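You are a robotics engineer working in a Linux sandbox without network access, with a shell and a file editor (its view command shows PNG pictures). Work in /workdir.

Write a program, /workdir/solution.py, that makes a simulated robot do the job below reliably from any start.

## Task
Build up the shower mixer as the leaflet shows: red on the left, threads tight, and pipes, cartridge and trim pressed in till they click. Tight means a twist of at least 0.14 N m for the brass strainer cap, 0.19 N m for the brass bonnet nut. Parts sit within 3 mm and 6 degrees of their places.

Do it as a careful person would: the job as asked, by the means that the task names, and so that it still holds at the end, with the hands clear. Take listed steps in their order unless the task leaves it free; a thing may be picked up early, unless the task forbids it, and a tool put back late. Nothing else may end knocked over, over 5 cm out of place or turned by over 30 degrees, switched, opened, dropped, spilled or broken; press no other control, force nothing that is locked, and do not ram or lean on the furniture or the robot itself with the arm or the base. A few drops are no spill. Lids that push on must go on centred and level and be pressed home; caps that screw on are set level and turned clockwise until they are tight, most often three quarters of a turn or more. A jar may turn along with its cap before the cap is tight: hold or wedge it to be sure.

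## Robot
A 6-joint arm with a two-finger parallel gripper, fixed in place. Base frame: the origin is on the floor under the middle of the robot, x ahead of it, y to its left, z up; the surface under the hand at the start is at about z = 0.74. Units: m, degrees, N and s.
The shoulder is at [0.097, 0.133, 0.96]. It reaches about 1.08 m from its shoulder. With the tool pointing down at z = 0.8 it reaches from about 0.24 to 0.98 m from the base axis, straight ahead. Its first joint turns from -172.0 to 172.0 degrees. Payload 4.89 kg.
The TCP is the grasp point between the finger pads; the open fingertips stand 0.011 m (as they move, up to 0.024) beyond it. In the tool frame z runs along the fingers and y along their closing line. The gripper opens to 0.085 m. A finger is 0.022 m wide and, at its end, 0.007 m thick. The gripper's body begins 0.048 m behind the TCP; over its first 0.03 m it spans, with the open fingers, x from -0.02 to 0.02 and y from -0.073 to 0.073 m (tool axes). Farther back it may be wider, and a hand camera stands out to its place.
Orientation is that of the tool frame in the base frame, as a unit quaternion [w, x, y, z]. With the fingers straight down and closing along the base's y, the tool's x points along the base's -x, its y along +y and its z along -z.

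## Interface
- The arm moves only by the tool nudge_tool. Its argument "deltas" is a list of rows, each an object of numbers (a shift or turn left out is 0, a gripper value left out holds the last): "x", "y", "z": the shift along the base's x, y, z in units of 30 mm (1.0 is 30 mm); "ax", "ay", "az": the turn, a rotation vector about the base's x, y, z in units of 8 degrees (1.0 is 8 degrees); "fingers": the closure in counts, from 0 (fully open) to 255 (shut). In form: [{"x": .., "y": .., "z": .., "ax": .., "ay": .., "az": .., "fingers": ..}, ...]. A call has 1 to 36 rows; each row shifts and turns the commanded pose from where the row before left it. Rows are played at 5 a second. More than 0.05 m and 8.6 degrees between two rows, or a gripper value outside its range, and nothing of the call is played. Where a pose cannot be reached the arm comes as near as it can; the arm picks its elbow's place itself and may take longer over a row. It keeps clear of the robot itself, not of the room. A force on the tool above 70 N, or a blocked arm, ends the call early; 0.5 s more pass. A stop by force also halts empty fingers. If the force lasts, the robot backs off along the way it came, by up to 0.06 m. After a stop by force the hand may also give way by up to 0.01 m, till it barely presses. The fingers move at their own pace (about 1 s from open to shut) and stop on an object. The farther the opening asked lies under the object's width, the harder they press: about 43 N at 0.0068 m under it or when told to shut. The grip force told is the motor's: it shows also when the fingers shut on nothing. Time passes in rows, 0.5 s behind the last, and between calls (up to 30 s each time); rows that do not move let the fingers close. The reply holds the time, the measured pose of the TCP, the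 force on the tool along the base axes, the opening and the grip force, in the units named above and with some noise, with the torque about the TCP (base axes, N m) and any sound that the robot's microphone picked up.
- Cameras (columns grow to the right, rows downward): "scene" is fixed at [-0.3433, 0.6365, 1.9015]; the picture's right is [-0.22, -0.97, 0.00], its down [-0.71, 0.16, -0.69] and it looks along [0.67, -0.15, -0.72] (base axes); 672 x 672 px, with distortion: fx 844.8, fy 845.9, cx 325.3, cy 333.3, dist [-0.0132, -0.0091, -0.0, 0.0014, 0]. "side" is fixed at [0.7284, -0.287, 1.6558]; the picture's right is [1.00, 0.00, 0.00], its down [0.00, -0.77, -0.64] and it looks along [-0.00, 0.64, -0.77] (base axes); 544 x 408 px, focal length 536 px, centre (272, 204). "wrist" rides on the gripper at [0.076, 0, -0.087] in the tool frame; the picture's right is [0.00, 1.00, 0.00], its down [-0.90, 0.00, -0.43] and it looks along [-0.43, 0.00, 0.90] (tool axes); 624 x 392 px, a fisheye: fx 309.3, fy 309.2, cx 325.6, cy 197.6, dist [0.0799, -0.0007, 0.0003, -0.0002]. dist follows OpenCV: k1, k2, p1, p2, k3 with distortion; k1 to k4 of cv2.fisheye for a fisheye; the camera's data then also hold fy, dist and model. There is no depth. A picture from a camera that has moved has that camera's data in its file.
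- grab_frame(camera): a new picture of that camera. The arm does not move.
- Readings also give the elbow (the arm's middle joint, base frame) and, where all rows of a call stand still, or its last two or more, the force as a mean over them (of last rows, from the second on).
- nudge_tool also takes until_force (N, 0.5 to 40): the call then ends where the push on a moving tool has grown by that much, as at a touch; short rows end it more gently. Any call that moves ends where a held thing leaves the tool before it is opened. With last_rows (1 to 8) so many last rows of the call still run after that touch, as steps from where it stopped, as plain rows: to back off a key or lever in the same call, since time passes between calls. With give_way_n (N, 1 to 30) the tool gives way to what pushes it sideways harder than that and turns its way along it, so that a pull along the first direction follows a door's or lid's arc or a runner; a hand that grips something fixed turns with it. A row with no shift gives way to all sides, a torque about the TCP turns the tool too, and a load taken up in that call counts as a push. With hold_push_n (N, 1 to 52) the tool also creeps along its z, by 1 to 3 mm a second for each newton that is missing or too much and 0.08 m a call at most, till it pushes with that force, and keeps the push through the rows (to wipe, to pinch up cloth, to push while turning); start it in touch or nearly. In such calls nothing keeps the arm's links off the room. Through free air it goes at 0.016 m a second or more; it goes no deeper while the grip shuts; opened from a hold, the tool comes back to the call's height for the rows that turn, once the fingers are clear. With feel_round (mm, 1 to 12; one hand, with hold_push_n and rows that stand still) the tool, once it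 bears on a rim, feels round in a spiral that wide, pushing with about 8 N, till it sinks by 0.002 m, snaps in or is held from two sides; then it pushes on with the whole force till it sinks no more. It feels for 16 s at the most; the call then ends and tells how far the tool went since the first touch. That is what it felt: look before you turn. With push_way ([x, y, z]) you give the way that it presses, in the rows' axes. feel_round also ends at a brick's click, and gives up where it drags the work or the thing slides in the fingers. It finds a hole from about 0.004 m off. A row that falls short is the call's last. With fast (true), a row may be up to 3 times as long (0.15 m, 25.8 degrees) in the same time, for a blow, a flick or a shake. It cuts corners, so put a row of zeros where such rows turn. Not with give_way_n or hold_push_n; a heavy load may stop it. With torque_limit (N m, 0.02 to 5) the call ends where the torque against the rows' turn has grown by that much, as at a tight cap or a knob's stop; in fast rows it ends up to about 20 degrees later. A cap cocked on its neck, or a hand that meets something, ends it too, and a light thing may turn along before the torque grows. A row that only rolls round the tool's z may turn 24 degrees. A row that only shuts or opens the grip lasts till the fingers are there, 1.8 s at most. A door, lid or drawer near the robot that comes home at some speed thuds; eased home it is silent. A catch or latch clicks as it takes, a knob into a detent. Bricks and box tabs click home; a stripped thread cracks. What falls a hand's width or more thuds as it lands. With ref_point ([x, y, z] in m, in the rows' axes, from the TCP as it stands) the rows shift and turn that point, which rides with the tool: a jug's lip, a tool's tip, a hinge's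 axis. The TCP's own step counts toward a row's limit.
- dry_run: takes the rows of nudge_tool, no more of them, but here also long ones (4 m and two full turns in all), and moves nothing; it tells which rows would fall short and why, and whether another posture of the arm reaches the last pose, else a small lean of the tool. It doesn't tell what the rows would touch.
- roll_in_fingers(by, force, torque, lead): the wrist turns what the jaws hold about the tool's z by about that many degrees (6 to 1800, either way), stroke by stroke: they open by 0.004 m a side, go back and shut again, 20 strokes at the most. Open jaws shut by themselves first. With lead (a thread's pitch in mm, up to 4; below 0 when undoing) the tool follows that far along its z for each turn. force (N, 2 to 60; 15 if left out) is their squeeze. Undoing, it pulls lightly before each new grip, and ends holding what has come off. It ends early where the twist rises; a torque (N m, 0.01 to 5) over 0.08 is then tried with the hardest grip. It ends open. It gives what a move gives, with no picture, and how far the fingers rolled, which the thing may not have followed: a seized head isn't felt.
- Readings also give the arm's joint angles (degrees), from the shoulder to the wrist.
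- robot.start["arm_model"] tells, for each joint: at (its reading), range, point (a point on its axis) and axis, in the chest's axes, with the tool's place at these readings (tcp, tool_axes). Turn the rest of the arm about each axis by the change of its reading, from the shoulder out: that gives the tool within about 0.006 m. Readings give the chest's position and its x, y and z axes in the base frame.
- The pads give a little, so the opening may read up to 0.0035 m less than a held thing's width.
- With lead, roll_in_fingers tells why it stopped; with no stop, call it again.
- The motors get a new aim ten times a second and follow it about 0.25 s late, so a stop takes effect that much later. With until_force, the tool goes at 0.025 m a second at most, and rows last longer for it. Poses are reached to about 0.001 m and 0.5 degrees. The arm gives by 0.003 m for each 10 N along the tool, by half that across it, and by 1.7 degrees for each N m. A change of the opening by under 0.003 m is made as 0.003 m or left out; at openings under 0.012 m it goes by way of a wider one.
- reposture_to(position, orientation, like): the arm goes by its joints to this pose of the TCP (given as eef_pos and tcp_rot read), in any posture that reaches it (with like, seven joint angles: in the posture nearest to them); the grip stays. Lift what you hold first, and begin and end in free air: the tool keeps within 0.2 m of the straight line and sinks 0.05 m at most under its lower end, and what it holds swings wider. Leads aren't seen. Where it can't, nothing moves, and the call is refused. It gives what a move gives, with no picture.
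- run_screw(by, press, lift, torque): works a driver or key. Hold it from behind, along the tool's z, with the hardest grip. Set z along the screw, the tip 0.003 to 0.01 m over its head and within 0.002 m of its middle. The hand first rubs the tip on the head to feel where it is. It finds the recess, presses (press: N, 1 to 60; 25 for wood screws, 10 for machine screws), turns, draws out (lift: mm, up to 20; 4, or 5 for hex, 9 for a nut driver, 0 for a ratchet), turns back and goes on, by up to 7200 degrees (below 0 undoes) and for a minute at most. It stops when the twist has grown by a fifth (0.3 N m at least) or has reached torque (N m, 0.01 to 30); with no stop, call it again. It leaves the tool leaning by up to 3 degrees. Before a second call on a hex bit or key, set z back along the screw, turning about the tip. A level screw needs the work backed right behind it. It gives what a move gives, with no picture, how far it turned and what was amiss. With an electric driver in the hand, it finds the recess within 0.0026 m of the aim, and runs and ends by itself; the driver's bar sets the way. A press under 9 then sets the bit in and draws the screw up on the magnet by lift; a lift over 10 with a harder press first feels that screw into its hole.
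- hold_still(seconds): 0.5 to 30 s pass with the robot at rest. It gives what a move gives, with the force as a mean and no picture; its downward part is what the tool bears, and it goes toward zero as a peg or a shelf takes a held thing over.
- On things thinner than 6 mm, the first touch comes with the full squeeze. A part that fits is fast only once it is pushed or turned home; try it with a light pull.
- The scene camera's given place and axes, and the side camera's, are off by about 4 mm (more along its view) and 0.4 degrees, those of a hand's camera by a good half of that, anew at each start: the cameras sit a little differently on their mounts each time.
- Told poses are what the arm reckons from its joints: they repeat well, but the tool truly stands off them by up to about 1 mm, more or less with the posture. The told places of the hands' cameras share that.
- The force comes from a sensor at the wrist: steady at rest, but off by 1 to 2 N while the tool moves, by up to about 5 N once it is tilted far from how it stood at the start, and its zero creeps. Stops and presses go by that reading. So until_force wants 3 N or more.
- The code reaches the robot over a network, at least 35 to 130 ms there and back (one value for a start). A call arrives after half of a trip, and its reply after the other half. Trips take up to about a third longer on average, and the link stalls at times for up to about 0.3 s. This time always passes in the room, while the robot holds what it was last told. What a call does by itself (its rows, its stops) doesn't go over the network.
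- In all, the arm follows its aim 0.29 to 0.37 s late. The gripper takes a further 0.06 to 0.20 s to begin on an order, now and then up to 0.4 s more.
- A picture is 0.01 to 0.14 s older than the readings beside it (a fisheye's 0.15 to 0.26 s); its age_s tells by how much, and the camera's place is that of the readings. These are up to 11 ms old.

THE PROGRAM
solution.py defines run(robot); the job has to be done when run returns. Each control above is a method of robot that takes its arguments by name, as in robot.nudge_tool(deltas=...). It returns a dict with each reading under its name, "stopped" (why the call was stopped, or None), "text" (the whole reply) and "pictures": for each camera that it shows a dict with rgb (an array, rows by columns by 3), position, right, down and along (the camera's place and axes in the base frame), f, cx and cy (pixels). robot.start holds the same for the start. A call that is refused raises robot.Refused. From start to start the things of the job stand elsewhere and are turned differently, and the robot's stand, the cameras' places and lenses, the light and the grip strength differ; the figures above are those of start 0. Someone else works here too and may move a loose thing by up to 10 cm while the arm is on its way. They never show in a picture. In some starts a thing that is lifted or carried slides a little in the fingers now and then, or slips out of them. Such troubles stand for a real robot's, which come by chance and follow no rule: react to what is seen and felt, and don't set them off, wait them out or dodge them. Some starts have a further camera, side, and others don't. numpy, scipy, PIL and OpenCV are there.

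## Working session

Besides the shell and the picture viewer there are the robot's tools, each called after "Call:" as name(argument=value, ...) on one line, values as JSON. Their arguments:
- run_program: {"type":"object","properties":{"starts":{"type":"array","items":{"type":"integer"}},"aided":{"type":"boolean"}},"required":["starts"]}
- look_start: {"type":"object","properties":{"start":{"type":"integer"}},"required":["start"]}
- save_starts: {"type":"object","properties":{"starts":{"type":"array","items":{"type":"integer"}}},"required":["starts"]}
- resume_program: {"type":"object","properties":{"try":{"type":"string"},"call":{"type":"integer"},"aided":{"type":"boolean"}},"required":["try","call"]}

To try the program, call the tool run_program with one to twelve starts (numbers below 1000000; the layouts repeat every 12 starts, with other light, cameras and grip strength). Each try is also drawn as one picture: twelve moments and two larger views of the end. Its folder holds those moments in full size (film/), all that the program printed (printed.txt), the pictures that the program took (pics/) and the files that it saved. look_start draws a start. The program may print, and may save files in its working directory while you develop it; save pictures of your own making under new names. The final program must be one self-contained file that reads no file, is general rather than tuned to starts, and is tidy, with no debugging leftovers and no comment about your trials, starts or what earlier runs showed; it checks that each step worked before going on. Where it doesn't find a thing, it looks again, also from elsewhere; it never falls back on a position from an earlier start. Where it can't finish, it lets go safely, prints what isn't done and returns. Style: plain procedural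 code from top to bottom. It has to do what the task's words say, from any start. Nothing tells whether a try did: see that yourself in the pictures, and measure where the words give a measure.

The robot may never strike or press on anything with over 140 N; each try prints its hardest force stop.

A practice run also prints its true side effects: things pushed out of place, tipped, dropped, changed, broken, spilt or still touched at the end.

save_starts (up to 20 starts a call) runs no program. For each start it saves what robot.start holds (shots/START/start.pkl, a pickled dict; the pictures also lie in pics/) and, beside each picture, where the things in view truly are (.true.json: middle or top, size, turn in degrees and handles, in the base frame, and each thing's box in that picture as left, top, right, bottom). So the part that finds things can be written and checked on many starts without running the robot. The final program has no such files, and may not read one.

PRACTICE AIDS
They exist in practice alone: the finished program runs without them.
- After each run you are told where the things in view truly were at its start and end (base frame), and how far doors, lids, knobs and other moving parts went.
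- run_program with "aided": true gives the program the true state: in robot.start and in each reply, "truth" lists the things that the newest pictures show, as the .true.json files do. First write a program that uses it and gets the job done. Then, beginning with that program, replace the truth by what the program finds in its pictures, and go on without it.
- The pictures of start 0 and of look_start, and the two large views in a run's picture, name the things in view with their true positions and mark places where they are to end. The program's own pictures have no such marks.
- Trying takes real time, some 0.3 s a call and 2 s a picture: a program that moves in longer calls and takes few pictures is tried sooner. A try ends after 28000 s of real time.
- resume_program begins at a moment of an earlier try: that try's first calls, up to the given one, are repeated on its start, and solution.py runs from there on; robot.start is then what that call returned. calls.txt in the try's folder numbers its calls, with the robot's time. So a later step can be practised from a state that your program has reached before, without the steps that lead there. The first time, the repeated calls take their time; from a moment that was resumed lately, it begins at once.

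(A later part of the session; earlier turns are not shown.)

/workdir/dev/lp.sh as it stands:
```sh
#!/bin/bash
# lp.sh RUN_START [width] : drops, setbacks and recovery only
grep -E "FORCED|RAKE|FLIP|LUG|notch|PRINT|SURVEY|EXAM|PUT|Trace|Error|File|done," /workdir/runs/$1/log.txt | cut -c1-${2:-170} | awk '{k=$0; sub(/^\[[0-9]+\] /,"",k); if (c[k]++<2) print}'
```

Call:
run_program(starts=[135,136,137,138,139,140,141,142,143,144,145,146], aided=true)

```text
start 135: the program ran to its end; ended at 1083 s after 511 calls; force stops 0; side effects: wj bonnet on the floor; picture: runs/031_start135/film.png
truly, at the start (base frame, m): inlet strainer middle [0.26, 0.744, 0.76], turned -57.0 degrees; inlet strainer middle [0.616, 0.606, 0.76], turned 131.0 degrees; red limit ring middle [0.712, 0.228, 0.746], turned -165.0 degrees; chrome sleeve middle [0.774, 0.474, 0.77], turned 119.0 degrees; red supply pipe middle [0.347, 0.708, 0.748], turned -101.0 degrees; brass strainer cap middle [0.387, 0.448, 0.753], turned 135.0 degrees; blue supply pipe middle [0.615, 0.443, 0.748], turned -171.0 degrees; brass strainer cap middle [0.67, 0.501, 0.753], turned -180.0 degrees; valve cartridge middle [0.153, 0.682, 0.753], turned 117.0 degrees; brass bonnet nut middle [0.552, 0.289, 0.749], turned 169.0 degrees; chrome trim plate middle [0.306, 0.986, 0.759], turned -65.0 degrees; shower lever middle [0.519, 0.147, 0.755], turned -1.0 degrees; white lever button middle [0.541, 0.631, 0.748], turned 21.0 degrees
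truly, at the end (base frame, m): inlet strainer middle [0.513, 0.491, 0.812], turned 51.0 degrees; inlet strainer middle [0.42, 0.585, 0.812], turned 139.0 degrees; red limit ring middle [0.712, 0.228, 0.746], turned -165.0 degrees; chrome sleeve middle [0.774, 0.474, 0.77], turned 119.0 degrees; red supply pipe middle [0.361, 0.643, 0.796], turned -148.0 degrees; brass strainer cap middle [0.42, 0.584, 0.825], turned -64.0 degrees; blue supply pipe middle [0.572, 0.432, 0.796], turned 62.0 degrees; brass strainer cap middle [0.513, 0.491, 0.825], turned -14.0 degrees; valve cartridge middle [0.468, 0.539, 0.845], turned -45.0 degrees; brass bonnet nut middle [-6.603, -5.456, 0.022], turned -138.0 degrees; chrome trim plate middle [0.306, 0.986, 0.759], turned -65.0 degrees; shower lever middle [0.519, 0.147, 0.755], turned -1.0 degrees; white lever button middle [0.541, 0.631, 0.748], turned 21.0 degrees; leaflet middle [0.69, 0.786, 0.873], turned -44.0 degrees

start 136: the program ran to its end; ended at 2004 s after 966 calls; force stops 0; side effects: none; picture: runs/031_start136/film.png
truly, at the start (base frame, m): inlet strainer middle [0.364, 0.478, 0.76], turned 13.0 degrees; inlet strainer middle [0.676, 0.616, 0.76], turned 165.0 degrees; red limit ring middle [0.74, 0.324, 0.746], turned 8.0 degrees; chrome sleeve middle [0.501, 0.422, 0.77], turned 54.0 degrees; red supply pipe middle [0.406, 0.787, 0.748], turned -132.0 degrees; brass strainer cap middle [0.434, 0.673, 0.753], turned -47.0 degrees; blue supply pipe middle [0.712, 0.517, 0.748], turned -131.0 degrees; brass strainer cap middle [0.855, 0.274, 0.753], turned -71.0 degrees; valve cartridge middle [0.159, 0.701, 0.753], turned -146.0 degrees; brass bonnet nut middle [0.628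, 0.35, 0.749], turned -72.0 degrees; chrome trim plate middle [0.398, 0.965, 0.757], turned -92.0 degrees; shower lever middle [0.821, 0.41, 0.755], turned -9.0 degrees; white lever button middle [0.599, 0.683, 0.748], turned -59.0 degrees
truly, at the end (base frame, m): inlet strainer middle [0.491, 0.585, 0.812], turned -40.0 degrees; inlet strainer middle [0.584, 0.491, 0.812], turned 161.0 degrees; red limit ring middle [0.537, 0.537, 0.856], turned 22.0 degrees; chrome sleeve middle [0.537, 0.538, 0.845], turned 52.0 degrees; red supply pipe middle [0.432, 0.643, 0.796], turned -143.0 degrees; brass strainer cap middle [0.491, 0.584, 0.825], turned 63.0 degrees; blue supply pipe middle [0.643, 0.432, 0.796], turned -154.0 degrees; brass strainer cap middle [0.584, 0.491, 0.825], turned 106.0 degrees; valve cartridge middle [0.539, 0.539, 0.845], turned -44.0 degrees; brass bonnet nut middle [0.537, 0.537, 0.841], turned 116.0 degrees; chrome trim plate middle [0.537, 0.537, 0.858], turned -45.0 degrees; shower lever middle [0.515, 0.514, 0.893], turned -45.0 degrees; white lever button middle [0.603, 0.532, 0.861], turned -77.0 degrees; leaflet middle [0.781, 0.782, 0.873], turned -45.0 degrees

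start 137: the program ran to its end; ended at 1659 s after 854 calls; force stops 0; side effects: none; picture: runs/031_start137/film.png
truly, at the start (base frame, m): inlet strainer middle [0.316, 0.504, 0.76], turned -96.0 degrees; inlet strainer middle [0.5, 0.354, 0.76], turned -18.0 degrees; red limit ring middle [0.593, 0.352, 0.746], turned -144.0 degrees; chrome sleeve middle [0.908, 0.258, 0.77], turned 15.0 degrees; red supply pipe middle [0.298, 0.725, 0.748], turned -138.0 degrees; brass strainer cap middle [0.194, 0.684, 0.753], turned 10.0 degrees; blue supply pipe middle [0.708, 0.361, 0.748], turned -166.0 degrees; brass strainer cap middle [0.659, 0.443, 0.753], turned 4.0 degrees; valve cartridge middle [0.271, 0.542, 0.753], turned 144.0 degrees; brass bonnet nut middle [0.734, 0.475, 0.749], turned -136.0 degrees; chrome trim plate middle [0.264, 0.885, 0.757], turned 176.0 degrees; shower lever middle [0.779, 0.262, 0.755], turned -51.0 degrees; white lever button middle [0.491, 0.22, 0.748], turned 32.0 degrees
truly, at the end (base frame, m): inlet strainer middle [0.455, 0.549, 0.812], turned -102.0 degrees; inlet strainer middle [0.549, 0.456, 0.812], turned -12.0 degrees; red limit ring middle [0.502, 0.502, 0.856], turned -131.0 degrees; chrome sleeve middle [0.502, 0.502, 0.845], turned 40.0 degrees; red supply pipe middle [0.397, 0.608, 0.796], turned -139.0 degrees; brass strainer cap middle [0.549, 0.455, 0.825], turned 126.0 degrees; blue supply pipe middle [0.608, 0.397, 0.796], turned 62.0 degrees; brass strainer cap middle [0.455, 0.549, 0.825], turned -132.0 degrees; valve cartridge middle [0.504, 0.503, 0.845], turned -44.0 degrees; brass bonnet nut middle [0.502, 0.502, 0.841], turned 31.0 degrees; chrome trim plate middle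 [0.502, 0.502, 0.858], turned -45.0 degrees; shower lever middle [0.48, 0.479, 0.893], turned -45.0 degrees; white lever button middle [0.48, 0.465, 0.861], turned 74.0 degrees; leaflet middle [0.744, 0.686, 0.873], turned -44.0 degrees

start 138: the program ran to its end; ended at 2377 s after 1075 calls; force stops 0; side effects: none; picture: runs/031_start138/film.png
truly, at the start (base frame, m): inlet strainer middle [0.316, 0.566, 0.76], turned 151.0 degrees; inlet strainer middle [0.591, 0.215, 0.76], turned 114.0 degrees; red limit ring middle [0.758, 0.541, 0.746], turned -63.0 degrees; chrome sleeve middle [0.801, 0.471, 0.77], turned -128.0 degrees; red supply pipe middle [0.482, 0.635, 0.748], turned -142.0 degrees; brass strainer cap middle [0.688, 0.608, 0.753], turned 50.0 degrees; blue supply pipe middle [0.773, 0.299, 0.748], turned -128.0 degrees; brass strainer cap middle [0.743, 0.061, 0.753], turned -122.0 degrees; valve cartridge middle [0.261, 0.659, 0.753], turned 94.0 degrees; brass bonnet nut middle [0.643, 0.169, 0.749], turned 67.0 degrees; chrome trim plate middle [0.45, 0.916, 0.759], turned 80.0 degrees; shower lever middle [0.951, 0.363, 0.755], turned 17.0 degrees; white lever button middle [0.64, 0.658, 0.748], turned -167.0 degrees
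truly, at the end (base frame, m): inlet strainer middle [0.562, 0.513, 0.812], turned 133.0 degrees; inlet strainer middle [0.655, 0.42, 0.812], turned 131.0 degrees; red limit ring middle [0.608, 0.467, 0.856], turned -62.0 degrees; chrome sleeve middle [0.608, 0.467, 0.845], turned -122.0 degrees; red supply pipe middle [0.503, 0.572, 0.796], turned -152.0 degrees; brass strainer cap middle [0.561, 0.513, 0.825], turned -151.0 degrees; blue supply pipe middle [0.714, 0.361, 0.796], turned -136.0 degrees; brass strainer cap middle [0.655, 0.42, 0.825], turned 65.0 degrees; valve cartridge middle [0.609, 0.468, 0.845], turned -44.0 degrees; brass bonnet nut middle [0.608, 0.467, 0.841], turned -100.0 degrees; chrome trim plate middle [0.608, 0.467, 0.858], turned -45.0 degrees; shower lever middle [0.586, 0.444, 0.893], turned -45.0 degrees; white lever button middle [0.621, 0.83, 0.753], turned -88.0 degrees; leaflet middle [0.848, 0.707, 0.873], turned -45.0 degrees

start 139: the program ran to its end; ended at 1773 s after 879 calls; force stops 0; side effects: none; picture: runs/031_start139/film.png
truly, at the start (base frame, m): inlet strainer middle [0.073, 0.633, 0.76], turned 39.0 degrees; inlet strainer middle [0.305, 0.833, 0.76], turned 51.0 degrees; red limit ring middle [0.113, 0.923, 0.746], turned -144.0 degrees; chrome sleeve middle [0.127, 0.664, 0.77], turned 179.0 degrees; red supply pipe middle [-0.037, 0.755, 0.748], turned 96.0 degrees; brass strainer cap middle [0.105, 0.522, 0.753], turned 170.0 degrees; blue supply pipe middle [0.391, 0.8, 0.748], turned -95.0 degrees; brass strainer cap middle [0.238, 0.639, 0.753], turned 123.0 degrees; valve cartridge middle [-0.179, 0.605, 0.753], turned -62.0 degrees; brass bonnet nut middle [0.674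, 0.706, 0.749], turned 26.0 degrees; chrome trim plate middle [-0.045, 0.845, 0.763], turned -151.0 degrees; shower lever middle [0.428, 0.904, 0.755], turned -173.0 degrees; white lever button middle [0.185, 0.93, 0.748], turned 87.0 degrees
truly, at the end (base frame, m): inlet strainer middle [0.084, 0.761, 0.812], turned 41.0 degrees; inlet strainer middle [0.216, 0.76, 0.812], turned 55.0 degrees; red limit ring middle [0.151, 0.76, 0.856], turned -138.0 degrees; chrome sleeve middle [0.15, 0.761, 0.845], turned 179.0 degrees; red supply pipe middle [0.001, 0.76, 0.796], turned -92.0 degrees; brass strainer cap middle [0.216, 0.76, 0.825], turned -37.0 degrees; blue supply pipe middle [0.299, 0.76, 0.796], turned 148.0 degrees; brass strainer cap middle [0.084, 0.76, 0.825], turned -65.0 degrees; valve cartridge middle [0.15, 0.762, 0.845], turned 0.0 degrees; brass bonnet nut middle [0.15, 0.76, 0.841], turned -144.0 degrees; chrome trim plate middle [0.15, 0.76, 0.858], turned 0.0 degrees; shower lever middle [0.15, 0.728, 0.893], turned 0.0 degrees; white lever button middle [0.114, 0.729, 0.866], turned 167.0 degrees; leaflet middle [0.158, 1.107, 0.873], turned -3.0 degrees; trim plate rest middle [-0.086, 0.88, 0.746], turned 9.0 degrees

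start 140: the program ran to its end; ended at 1526 s after 748 calls; force stops 0; side effects: none; picture: runs/031_start140/film.png
truly, at the start (base frame, m): inlet strainer middle [0.503, 0.635, 0.76], turned -19.0 degrees; inlet strainer middle [0.387, 0.576, 0.76], turned 112.0 degrees; red limit ring middle [0.575, 0.6, 0.746], turned 31.0 degrees; chrome sleeve middle [0.721, 0.475, 0.77], turned 144.0 degrees; red supply pipe middle [0.403, 0.645, 0.748], turned -130.0 degrees; brass strainer cap middle [0.256, 0.83, 0.753], turned -89.0 degrees; blue supply pipe middle [0.659, 0.293, 0.748], turned -173.0 degrees; brass strainer cap middle [0.875, 0.47, 0.753], turned 75.0 degrees; valve cartridge middle [0.194, 0.591, 0.753], turned -159.0 degrees; brass bonnet nut middle [0.546, 0.225, 0.749], turned 118.0 degrees; chrome trim plate middle [0.401, 0.898, 0.761], turned 118.0 degrees; shower lever middle [0.886, 0.194, 0.755], turned 53.0 degrees; white lever button middle [0.469, 0.143, 0.748], turned -36.0 degrees
truly, at the end (base frame, m): inlet strainer middle [0.548, 0.455, 0.812], turned -33.0 degrees; inlet strainer middle [0.456, 0.549, 0.812], turned 103.0 degrees; red limit ring middle [0.502, 0.501, 0.856], turned 26.0 degrees; chrome sleeve middle [0.503, 0.502, 0.845], turned 155.0 degrees; red supply pipe middle [0.397, 0.608, 0.796], turned 47.0 degrees; brass strainer cap middle [0.455, 0.549, 0.825], turned 45.0 degrees; blue supply pipe middle [0.608, 0.397, 0.796], turned 46.0 degrees; brass strainer cap middle [0.549, 0.455, 0.825], turned -122.0 degrees; valve cartridge middle [0.503, 0.503, 0.845], turned -45.0 degrees; brass bonnet nut middle [0.502, 0.502, 0.841], turned -61.0 degrees; chrome trim plate middle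 [0.502, 0.502, 0.858], turned -45.0 degrees; shower lever middle [0.48, 0.478, 0.893], turned -46.0 degrees; white lever button middle [0.503, 0.501, 0.91], turned 91.0 degrees; leaflet middle [0.719, 0.742, 0.873], turned -47.0 degrees

start 141: the program ran to its end; ended at 1848 s after 922 calls; force stops 0; side effects: none; picture: runs/031_start141/film.png
truly, at the start (base frame, m): inlet strainer middle [0.615, 0.203, 0.76], turned 104.0 degrees; inlet strainer middle [0.998, 0.221, 0.76], turned 129.0 degrees; red limit ring middle [0.892, -0.012, 0.746], turned 172.0 degrees; chrome sleeve middle [0.675, 0.404, 0.77], turned -18.0 degrees; red supply pipe middle [0.554, 0.535, 0.748], turned -115.0 degrees; brass strainer cap middle [0.473, 0.229, 0.753], turned 128.0 degrees; blue supply pipe middle [0.797, 0.193, 0.748], turned -122.0 degrees; brass strainer cap middle [0.986, 0.088, 0.753], turned -3.0 degrees; valve cartridge middle [0.371, 0.368, 0.753], turned 173.0 degrees; brass bonnet nut middle [0.804, 0.01, 0.749], turned 55.0 degrees; chrome trim plate middle [0.541, 0.672, 0.762], turned 97.0 degrees; shower lever middle [0.839, 0.275, 0.755], turned -98.0 degrees; white lever button middle [0.704, 0.154, 0.748], turned -140.0 degrees
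truly, at the end (base frame, m): inlet strainer middle [0.597, 0.337, 0.812], turned 117.0 degrees; inlet strainer middle [0.691, 0.244, 0.812], turned 127.0 degrees; red limit ring middle [0.644, 0.29, 0.856], turned -163.0 degrees; chrome sleeve middle [0.644, 0.29, 0.845], turned -32.0 degrees; red supply pipe middle [0.538, 0.395, 0.796], turned -146.0 degrees; brass strainer cap middle [0.597, 0.337, 0.825], turned -60.0 degrees; blue supply pipe middle [0.749, 0.184, 0.796], turned -137.0 degrees; brass strainer cap middle [0.69, 0.243, 0.825], turned 169.0 degrees; valve cartridge middle [0.645, 0.291, 0.845], turned -45.0 degrees; brass bonnet nut middle [0.643, 0.29, 0.841], turned -114.0 degrees; chrome trim plate middle [0.643, 0.29, 0.858], turned -45.0 degrees; shower lever middle [0.621, 0.267, 0.893], turned -45.0 degrees; white lever button middle [0.644, 0.29, 0.91], turned -89.0 degrees; leaflet middle [0.94, 0.482, 0.873], turned -46.0 degrees

start 142: the program ran to its end; ended at 1155 s after 566 calls; force stops 0; side effects: wj sleeve on the floor; picture: runs/031_start142/film.png
truly, at the start (base frame, m): inlet strainer middle [0.487, 0.729, 0.76], turned -93.0 degrees; inlet strainer middle [0.771, 0.418, 0.76], turned 102.0 degrees; red limit ring middle [0.796, 0.138, 0.746], turned -120.0 degrees; chrome sleeve middle [0.558, 0.599, 0.77], turned -51.0 degrees; red supply pipe middle [0.37, 0.666, 0.748], turned -124.0 degrees; brass strainer cap middle [0.232, 0.781, 0.753], turned 62.0 degrees; blue supply pipe middle [0.677, 0.414, 0.748], turned -140.0 degrees; brass strainer cap middle [0.667, 0.198, 0.753], turned -73.0 degrees; valve cartridge middle [0.221, 0.659, 0.753], turned -30.0 degrees; brass bonnet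 nut middle [0.325, 0.372, 0.749], turned -162.0 degrees; chrome trim plate middle [0.369, 0.918, 0.759], turned 70.0 degrees; shower lever middle [0.849, 0.294, 0.755], turned -127.0 degrees; white lever button middle [0.452, 0.411, 0.748], turned -163.0 degrees
truly, at the end (base frame, m): inlet strainer middle [0.456, 0.549, 0.812], turned -100.0 degrees; inlet strainer middle [0.548, 0.456, 0.812], turned 113.0 degrees; red limit ring middle [0.502, 0.502, 0.856], turned -83.0 degrees; chrome sleeve middle [0.571, -0.453, 0.025], turned 111.0 degrees; red supply pipe middle [0.397, 0.608, 0.796], turned 47.0 degrees; brass strainer cap middle [0.455, 0.549, 0.825], turned -159.0 degrees; blue supply pipe middle [0.608, 0.397, 0.796], turned 50.0 degrees; brass strainer cap middle [0.549, 0.455, 0.825], turned 114.0 degrees; valve cartridge middle [0.504, 0.503, 0.845], turned -46.0 degrees; brass bonnet nut middle [0.502, 0.502, 0.841], turned 3.0 degrees; chrome trim plate middle [0.369, 0.918, 0.759], turned 70.0 degrees; shower lever middle [0.849, 0.294, 0.755], turned -127.0 degrees; white lever button middle [0.452, 0.411, 0.748], turned -163.0 degrees; leaflet middle [0.746, 0.665, 0.873], turned -45.0 degrees

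start 143: the program ran to its end; ended at 1652 s after 791 calls; force stops 0; side effects: none; picture: runs/031_start143/film.png
truly, at the start (base frame, m): inlet strainer middle [0.363, 0.731, 0.76], turned -135.0 degrees; inlet strainer middle [0.786, 0.33, 0.76], turned 36.0 degrees; red limit ring middle [0.692, 0.159, 0.746], turned 154.0 degrees; chrome sleeve middle [0.599, 0.347, 0.77], turned -4.0 degrees; red supply pipe middle [0.432, 0.644, 0.748], turned -121.0 degrees; brass strainer cap middle [0.468, 0.406, 0.753], turned -48.0 degrees; blue supply pipe middle [0.873, 0.406, 0.748], turned -112.0 degrees; brass strainer cap middle [0.955, 0.491, 0.753], turned -50.0 degrees; valve cartridge middle [0.262, 0.812, 0.753], turned -16.0 degrees; brass bonnet nut middle [0.781, 0.194, 0.749], turned 43.0 degrees; chrome trim plate middle [0.41, 0.905, 0.759], turned -140.0 degrees; shower lever middle [0.788, 0.485, 0.755], turned 121.0 degrees; white lever button middle [0.697, 0.509, 0.748], turned 62.0 degrees
truly, at the end (base frame, m): inlet strainer middle [0.527, 0.548, 0.812], turned -153.0 degrees; inlet strainer middle [0.62, 0.456, 0.812], turned 48.0 degrees; red limit ring middle [0.573, 0.502, 0.856], turned -175.0 degrees; chrome sleeve middle [0.573, 0.502, 0.845], turned 9.0 degrees; red supply pipe middle [0.467, 0.608, 0.796], turned -136.0 degrees; brass strainer cap middle [0.526, 0.549, 0.825], turned 109.0 degrees; blue supply pipe middle [0.678, 0.397, 0.796], turned -144.0 degrees; brass strainer cap middle [0.619, 0.455, 0.825], turned 110.0 degrees; valve cartridge middle [0.574, 0.503, 0.845], turned -44.0 degrees; brass bonnet nut middle [0.573, 0.502, 0.841], turned -124.0 degrees; chrome trim plate middle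 [0.573, 0.502, 0.858], turned -45.0 degrees; shower lever middle [0.551, 0.479, 0.893], turned -44.0 degrees; white lever button middle [0.637, 0.529, 0.861], turned 75.0 degrees; leaflet middle [0.785, 0.788, 0.873], turned -43.0 degrees

start 144: the program ran to its end; ended at 1730 s after 869 calls; force stops 0; side effects: none; picture: runs/031_start144/film.png
truly, at the start (base frame, m): inlet strainer middle [0.629, 0.655, 0.76], turned -142.0 degrees; inlet strainer middle [0.872, 0.458, 0.76], turned 33.0 degrees; red limit ring middle [0.944, 0.335, 0.746], turned -66.0 degrees; chrome sleeve middle [1.013, 0.161, 0.77], turned -12.0 degrees; red supply pipe middle [0.505, 0.609, 0.748], turned -143.0 degrees; brass strainer cap middle [0.472, 0.525, 0.753], turned -36.0 degrees; blue supply pipe middle [0.674, 0.308, 0.748], turned -96.0 degrees; brass strainer cap middle [0.793, 0.22, 0.753], turned -72.0 degrees; valve cartridge middle [0.322, 0.585, 0.753], turned -24.0 degrees; brass bonnet nut middle [0.836, 0.405, 0.749], turned -102.0 degrees; chrome trim plate middle [0.478, 0.875, 0.758], turned 33.0 degrees; shower lever middle [1.045, 0.243, 0.755], turned 51.0 degrees; white lever button middle [0.917, 0.154, 0.748], turned -174.0 degrees
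truly, at the end (base frame, m): inlet strainer middle [0.562, 0.513, 0.812], turned -147.0 degrees; inlet strainer middle [0.655, 0.42, 0.812], turned 25.0 degrees; red limit ring middle [0.608, 0.467, 0.856], turned -41.0 degrees; chrome sleeve middle [0.608, 0.467, 0.845], turned 11.0 degrees; red supply pipe middle [0.503, 0.572, 0.796], turned 52.0 degrees; brass strainer cap middle [0.561, 0.513, 0.825], turned 177.0 degrees; blue supply pipe middle [0.714, 0.361, 0.796], turned 53.0 degrees; brass strainer cap middle [0.655, 0.42, 0.825], turned 109.0 degrees; valve cartridge middle [0.61, 0.468, 0.845], turned -44.0 degrees; brass bonnet nut middle [0.608, 0.467, 0.841], turned 79.0 degrees; chrome trim plate middle [0.608, 0.467, 0.858], turned -45.0 degrees; shower lever middle [0.586, 0.444, 0.893], turned -44.0 degrees; white lever button middle [0.608, 0.467, 0.91], turned -143.0 degrees; leaflet middle [0.837, 0.68, 0.873], turned -47.0 degrees

start 145: the program ran to its end; ended at 2320 s after 1113 calls; force stops 0; side effects: none; picture: runs/031_start145/film.png
truly, at the start (base frame, m): inlet strainer middle [0.511, 0.608, 0.76], turned 45.0 degrees; inlet strainer middle [0.476, 0.376, 0.76], turned 93.0 degrees; red limit ring middle [0.808, 0.48, 0.746], turned 100.0 degrees; chrome sleeve middle [0.828, 0.171, 0.77], turned 147.0 degrees; red supply pipe middle [0.379, 0.691, 0.748], turned -115.0 degrees; brass strainer cap middle [0.636, 0.514, 0.753], turned 119.0 degrees; blue supply pipe middle [0.794, 0.35, 0.748], turned -171.0 degrees; brass strainer cap middle [0.404, 0.462, 0.753], turned 153.0 degrees; valve cartridge middle [0.312, 0.632, 0.753], turned -100.0 degrees; brass bonnet nut middle [0.614, 0.265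, 0.749], turned 139.0 degrees; chrome trim plate middle [0.402, 0.778, 0.763], turned 53.0 degrees; shower lever middle [0.872, 0.398, 0.755], turned -116.0 degrees; white lever button middle [0.683, 0.485, 0.748], turned -59.0 degrees
truly, at the end (base frame, m): inlet strainer middle [0.491, 0.514, 0.812], turned 41.0 degrees; inlet strainer middle [0.584, 0.42, 0.812], turned 92.0 degrees; red limit ring middle [0.538, 0.467, 0.856], turned 107.0 degrees; chrome sleeve middle [0.537, 0.467, 0.845], turned 177.0 degrees; red supply pipe middle [0.432, 0.572, 0.796], turned -144.0 degrees; brass strainer cap middle [0.584, 0.42, 0.825], turned -85.0 degrees; blue supply pipe middle [0.643, 0.361, 0.796], turned 50.0 degrees; brass strainer cap middle [0.491, 0.513, 0.825], turned -44.0 degrees; valve cartridge middle [0.539, 0.468, 0.845], turned -43.0 degrees; brass bonnet nut middle [0.537, 0.467, 0.841], turned -14.0 degrees; chrome trim plate middle [0.537, 0.467, 0.858], turned -45.0 degrees; shower lever middle [0.515, 0.445, 0.893], turned -46.0 degrees; white lever button middle [0.538, 0.467, 0.91], turned -152.0 degrees; leaflet middle [0.766, 0.73, 0.873], turned -47.0 degrees

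start 146: the program ran to its end; ended at 1701 s after 873 calls; force stops 0; side effects: none; picture: runs/031_start146/film.png
truly, at the start (base frame, m): inlet strainer middle [0.307, 0.689, 0.76], turned 116.0 degrees; inlet strainer middle [0.686, 0.506, 0.76], turned -26.0 degrees; red limit ring middle [0.727, 0.378, 0.746], turned -46.0 degrees; chrome sleeve middle [0.854, 0.163, 0.77], turned 170.0 degrees; red supply pipe middle [0.346, 0.599, 0.748], turned -130.0 degrees; brass strainer cap middle [0.5, 0.642, 0.753], turned 40.0 degrees; blue supply pipe middle [0.606, 0.335, 0.748], turned -151.0 degrees; brass strainer cap middle [0.818, 0.416, 0.753], turned -38.0 degrees; valve cartridge middle [0.201, 0.797, 0.753], turned -28.0 degrees; brass bonnet nut middle [0.414, 0.444, 0.749], turned -67.0 degrees; chrome trim plate middle [0.39, 0.932, 0.758], turned 123.0 degrees; shower lever middle [0.708, 0.264, 0.755], turned -66.0 degrees; white lever button middle [0.876, 0.403, 0.748], turned 32.0 degrees
truly, at the end (base frame, m): inlet strainer middle [0.619, 0.456, 0.812], turned 84.0 degrees; inlet strainer middle [0.526, 0.55, 0.812], turned -17.0 degrees; red limit ring middle [0.572, 0.503, 0.856], turned -31.0 degrees; chrome sleeve middle [0.573, 0.502, 0.845], turned -158.0 degrees; red supply pipe middle [0.467, 0.608, 0.796], turned 51.0 degrees; brass strainer cap middle [0.526, 0.549, 0.825], turned -162.0 degrees; blue supply pipe middle [0.678, 0.397, 0.796], turned 52.0 degrees; brass strainer cap middle [0.619, 0.456, 0.825], turned 128.0 degrees; valve cartridge middle [0.574, 0.504, 0.845], turned -45.0 degrees; brass bonnet nut middle [0.573, 0.502, 0.841], turned 84.0 degrees; chrome trim plate middle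 [0.573, 0.502, 0.858], turned -45.0 degrees; shower lever middle [0.55, 0.48, 0.893], turned -45.0 degrees; white lever button middle [0.573, 0.503, 0.91], turned 10.0 degrees; leaflet middle [0.803, 0.737, 0.873], turned -50.0 degrees
```

```bash
cd /workdir/dev; mkdir -p old/v29; cp [a-g]_*.py old/v29/; for n in 136 137 138 139 143; do echo "== $n"; ./lp.sh 031_start$n 150 | awk '/FORCED DROP button/{f=1} f' | grep -v "done,\|Not fitted" | head -7; done; echo; grep -h "PERCHED" ../runs/031_*/log.txt | grep -v button | cut -c1-150; grep -h -A1 "FORCED DROP \(nut\|sleeve\|ring\|cartridge\)" ../runs/031_*/log.txt | grep FORCED
```

```text
== 136
[852] FORCED DROP button at [38, 34, 214]
[853] PRINT Fitting the button: the button slipped out of the fingers.
[884] SURVEY missing ['button'] found [] [('white lever button', [50, 43, 121], 0)]
[892] EXAM PERCHED button [27, 22, 214] False False [('white lever button', [50, 43, 121], 0)]
[916] SURVEY missing ['button'] found [] [('white lever button', [50, 43, 121], 0)]
[924] EXAM PERCHED button [0, 0, 0] False False [('white lever button', [50, 43, 121], 0)]
[956] EXAM PERCHED button [27, 22, 214] False False [('white lever button', [50, 43, 121], 0)]
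== 137
[740] FORCED DROP button at [-16, -33, 213]
[741] PRINT Fitting the button: the button slipped out of the fingers.
[772] SURVEY missing ['button'] found [] [('white lever button', [11, -42, 121], 180)]
[780] EXAM PERCHED button [-8, -16, 213] False False [('white lever button', [11, -42, 121], 180)]
[804] SURVEY missing ['button'] found [] [('white lever button', [11, -42, 121], 180)]
[812] EXAM PERCHED button [0, 0, 0] False False [('white lever button', [11, -42, 121], 180)]
[844] EXAM PERCHED button [-8, -16, 213] False False [('white lever button', [11, -42, 121], 180)]
== 138
[659] FORCED DROP button at [34, 43, 214]
[660] PRINT Fitting the button: the button slipped out of the fingers.
[691] SURVEY missing [] found [('button', [-12, 228, 8], 0)] []
[699] EXAM button [-14, 224, 13] tilt 90 q 0.72 true-own [-0.2, 0.3, 0.0] tilt 90
[699] RAKE button [-14, 224, 13] 90
[699] PRINT Fitting the button: the hand cannot get at the button.
[709] EXAM button [-14, 224, 13] tilt 90 q 0.69 true-own [0.3, 0.2, -0.0] tilt 90
== 139
[765] FORCED DROP button at [-13, -54, 214]
[766] PRINT Fitting the button: the button slipped out of the fingers.
[797] SURVEY missing ['button'] found [] [('white lever button', [-36, -31, 126], 90)]
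[805] EXAM PERCHED button [-10, -36, 214] False False [('white lever button', [-36, -31, 126], 90)]
[829] SURVEY missing ['button'] found [] [('white lever button', [-36, -31, 126], 90)]
[837] EXAM PERCHED button [0, 0, 0] False False [('white lever button', [-36, -31, 126], 90)]
[869] EXAM PERCHED button [-10, -36, 214] False False [('white lever button', [-36, -31, 126], 90)]
== 143
[678] FORCED DROP button at [20, 50, 214]
[679] PRINT Fitting the button: the button slipped out of the fingers.
[709] SURVEY missing ['button'] found [] [('white lever button', [27, 64, 121], 0)]
[717] EXAM PERCHED button [13, 33, 214] False False [('white lever button', [27, 64, 121], 0)]
[741] SURVEY missing ['button'] found [] [('white lever button', [27, 64, 121], 0)]
[749] EXAM PERCHED button [0, 0, 0] False False [('white lever button', [27, 64, 121], 0)]
[781] EXAM PERCHED button [13, 33, 214] False False [('white lever button', [27, 64, 121], 0)]

[437] EXAM PERCHED nut [0, -15, 198] False False [('brass bonnet nut', [-748, -9238, -718], 90)]
[469] EXAM PERCHED nut [0, 0, 0] False False [('brass bonnet nut', [-748, -9238, -718], 90)]
[501] EXAM PERCHED nut [0, -15, 198] False False [('brass bonnet nut', [-748, -9238, -718], 90)]
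[582] EXAM PERCHED plate [-20, -71, 202] True ([-36, -104, 66], 45, 'true-own [-0.1, 0.1, -0.0] tilt 45') [('chrome trim plate', [-36, -104, 66], 45)]
[682] EXAM PERCHED lever [8, 54, 205] True ([11, 84, 128], 1, 'true-own [-39.3, 17.9, 0.0] tilt 0 dyaw 84.2') [('shower lever', [20, 53, 128], 0)]
[720] EXAM PERCHED lever [11, 84, 128] True ([11, 84, 124], 179, 'true-own [1.5, -4.9, -4.7] tilt 0') [('shower lever', [20, 53, 128], 0)]
[758] EXAM PERCHED lever [11, 84, 124] True ([12, 85, 124], 180, 'true-own [-0.6, 1.4, -3.6] tilt 0') [('shower lever', [20, 54, 128], 0)]
[797] EXAM PERCHED lever [12, 85, 124] True ([11, 85, 128], 1, 'true-own [-0.2, 0.3, -0.6] tilt 0 dyaw 0.4') [('shower lever', [19, 54, 128], 0)]
[643] EXAM PERCHED lever [39, 35, 207] True ([60, 56, 128], 1, 'true-own [-22.2, 11.4, -0.1] tilt 0 dyaw 45.0') [('shower lever', [57, 24, 128], 0)]
[545] EXAM PERCHED plate [-8, -36, 203] True ([-17, -130, 44], 28, 'true-own [-0.7, 0.6, -1.7] tilt 26') [('chrome trim plate', [-16, -130, 46], 26)]
[596] EXAM PERCHED plate [-22, 117, 192] True ([-44, 154, 28], 14, 'true-own [1.4, 0.5, -1.1] tilt 13 dyaw 0.3') [('chrome trim plate', [-44, 155, 29]
[696] EXAM PERCHED lever [8, 13, 206] True ([30, 43, 130], 6, 'true-own [-5.8, 9.3, -0.6] tilt 7 dyaw 20.4') [('shower lever', [24, 13, 134], 7)]
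[492] EXAM PERCHED sleeve [43, 27, 236] False False [('chrome sleeve', [724, -626, -715], 90)]
[524] EXAM PERCHED sleeve [0, 0, 0] False False [('chrome sleeve', [724, -626, -715], 90)]
[556] EXAM PERCHED sleeve [43, 27, 236] False False [('chrome sleeve', [724, -626, -715], 90)]
[585] EXAM PERCHED plate [-21, -110, 202] True ([-28, -103, 68], 46, 'true-own [0.2, 0.4, 0.7] tilt 46') [('chrome trim plate', [-28, -102, 67], 46)]
[690] EXAM PERCHED lever [9, -36, 207] True ([14, -66, 128], 1, 'true-own [0.1, 0.4, -0.0] tilt 0 dyaw 1.2') [('shower lever', [9, -97, 128], 0)]
[396] FORCED DROP nut at [1, -29, 198]
[476] FORCED DROP sleeve at [36, 61, 205]
[452] FORCED DROP sleeve at [50, 32, 224]
```

```bash
cd /workdir; ls; ls dev; cat dev/build.sh; wc -l dev/[a-g]_*.py; cat dev/t46.py
```

```text
__pycache__
dev
pics
runs
shots
solution.py
start0
a_geo.py
b_parts.py
build.sh
c_vis.py
cal5.pkl
d_arm.py
devtail.py
dims.py
e.py
e1.py
e2.py
e3.py
e4.py
e_world.py
ed.py
f_handle.py
g_fit.py
geo.py
inhand.pkl
levers.pkl
lg.sh
lib.py
lp.sh
lr.sh
mot0.py
old
onblock.py
scan.pkl
state.py
t1.py
t10.py
t11.py
t12.py
t13.py
t14.py
t15.py
t16.py
t17.py
t18.py
t19.py
t2.py
t20.py
t21.py
t22.py
t23.py
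t24.py
t25.py
t26.py
t27.py
t28.py
t29.py
t3.py
t30.py
t31.py
t32.py
t33.py
t34.py
t35.py
t36.py
t37.py
t38.py
t39.py
t4.py
t40.py
t41.py
t42.py
t43.py
t44.py
t45.py
t46.py
t47.py
t48.py
t5.py
t6.py
t7.py
t8.py
t9.py
util.py
vis0.py
x1.py
x2.py
x3.py
x4.py
x5.py
x6.py
xcock.py
xdrop.py
xh.py
xnear.py
xover.py
xrake.py
xs.py
xskew.py
xwall.py
#!/bin/bash
cd /workdir/dev
cat a_geo.py b_parts.py c_vis.py d_arm.py e_world.py f_handle.py g_fit.py "$@" > ../solution.py
python -c "import sys; sys.path.insert(0,'/workdir'); import solution" && wc -l ../solution.py; rm -f log.txt
  107 dev/a_geo.py
  142 dev/b_parts.py
  238 dev/c_vis.py
  197 dev/d_arm.py
  311 dev/e_world.py
  292 dev/f_handle.py
  341 dev/g_fit.py
 1628 total
exec(open("/workdir/dev/lib.py").read())
import sys,time
NF={'plate':10,'lever':11,'button':12,'cap':2,'ring':8,'strainer':0,'nut':7,'sleeve':9,'cartridge':6}
def look_round(*a): return P
_m=merit
for a in sys.argv[1:]:
    n,name,x,y,*nf=a.split(':');d='030_start'+n
    P=rebuild(d,99999,int(nf[0]) if nf else NF[name]);t0=time.time();M=[]
    def merit(f): M.append(_m(f));return M[-1]
    tr=[o for o in P[-1]['truth']+P[0]['truth']+P[1]['truth'] if o['name'].endswith(name)][:1]
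    ok=find_perched(name,apply(WORLD['body'],(int(x)*MM,int(y)*MM,0)))
    print(a,round(time.time()-t0),'s',[(B(np.array(o['centre'])),o['tilt'],o['yaw']) for o in tr],ok,round(max(M)),end=' ')
    if ok:
        part=WORLD['loose'][0];w=part['pose'];oh=open_holds(part)
        print(B(apply(w,centre_of(name)+(0.032*(name=='lever'),0,0))),round(tilt_of(w)),round(bearing(w[:3,0])),len(oh),end=' ')
        if oh:
            h,where=plan_landing(part,[h for _,h,_ in oh]);print('cost',round(oh[0][0],1),'tool z',((w@h)[:3,2]@WORLD['body'][:3,:3]).round(2),'to',B(where[:3,3]),round(tilt_of(where)),end='')
    print(flush=True)
```

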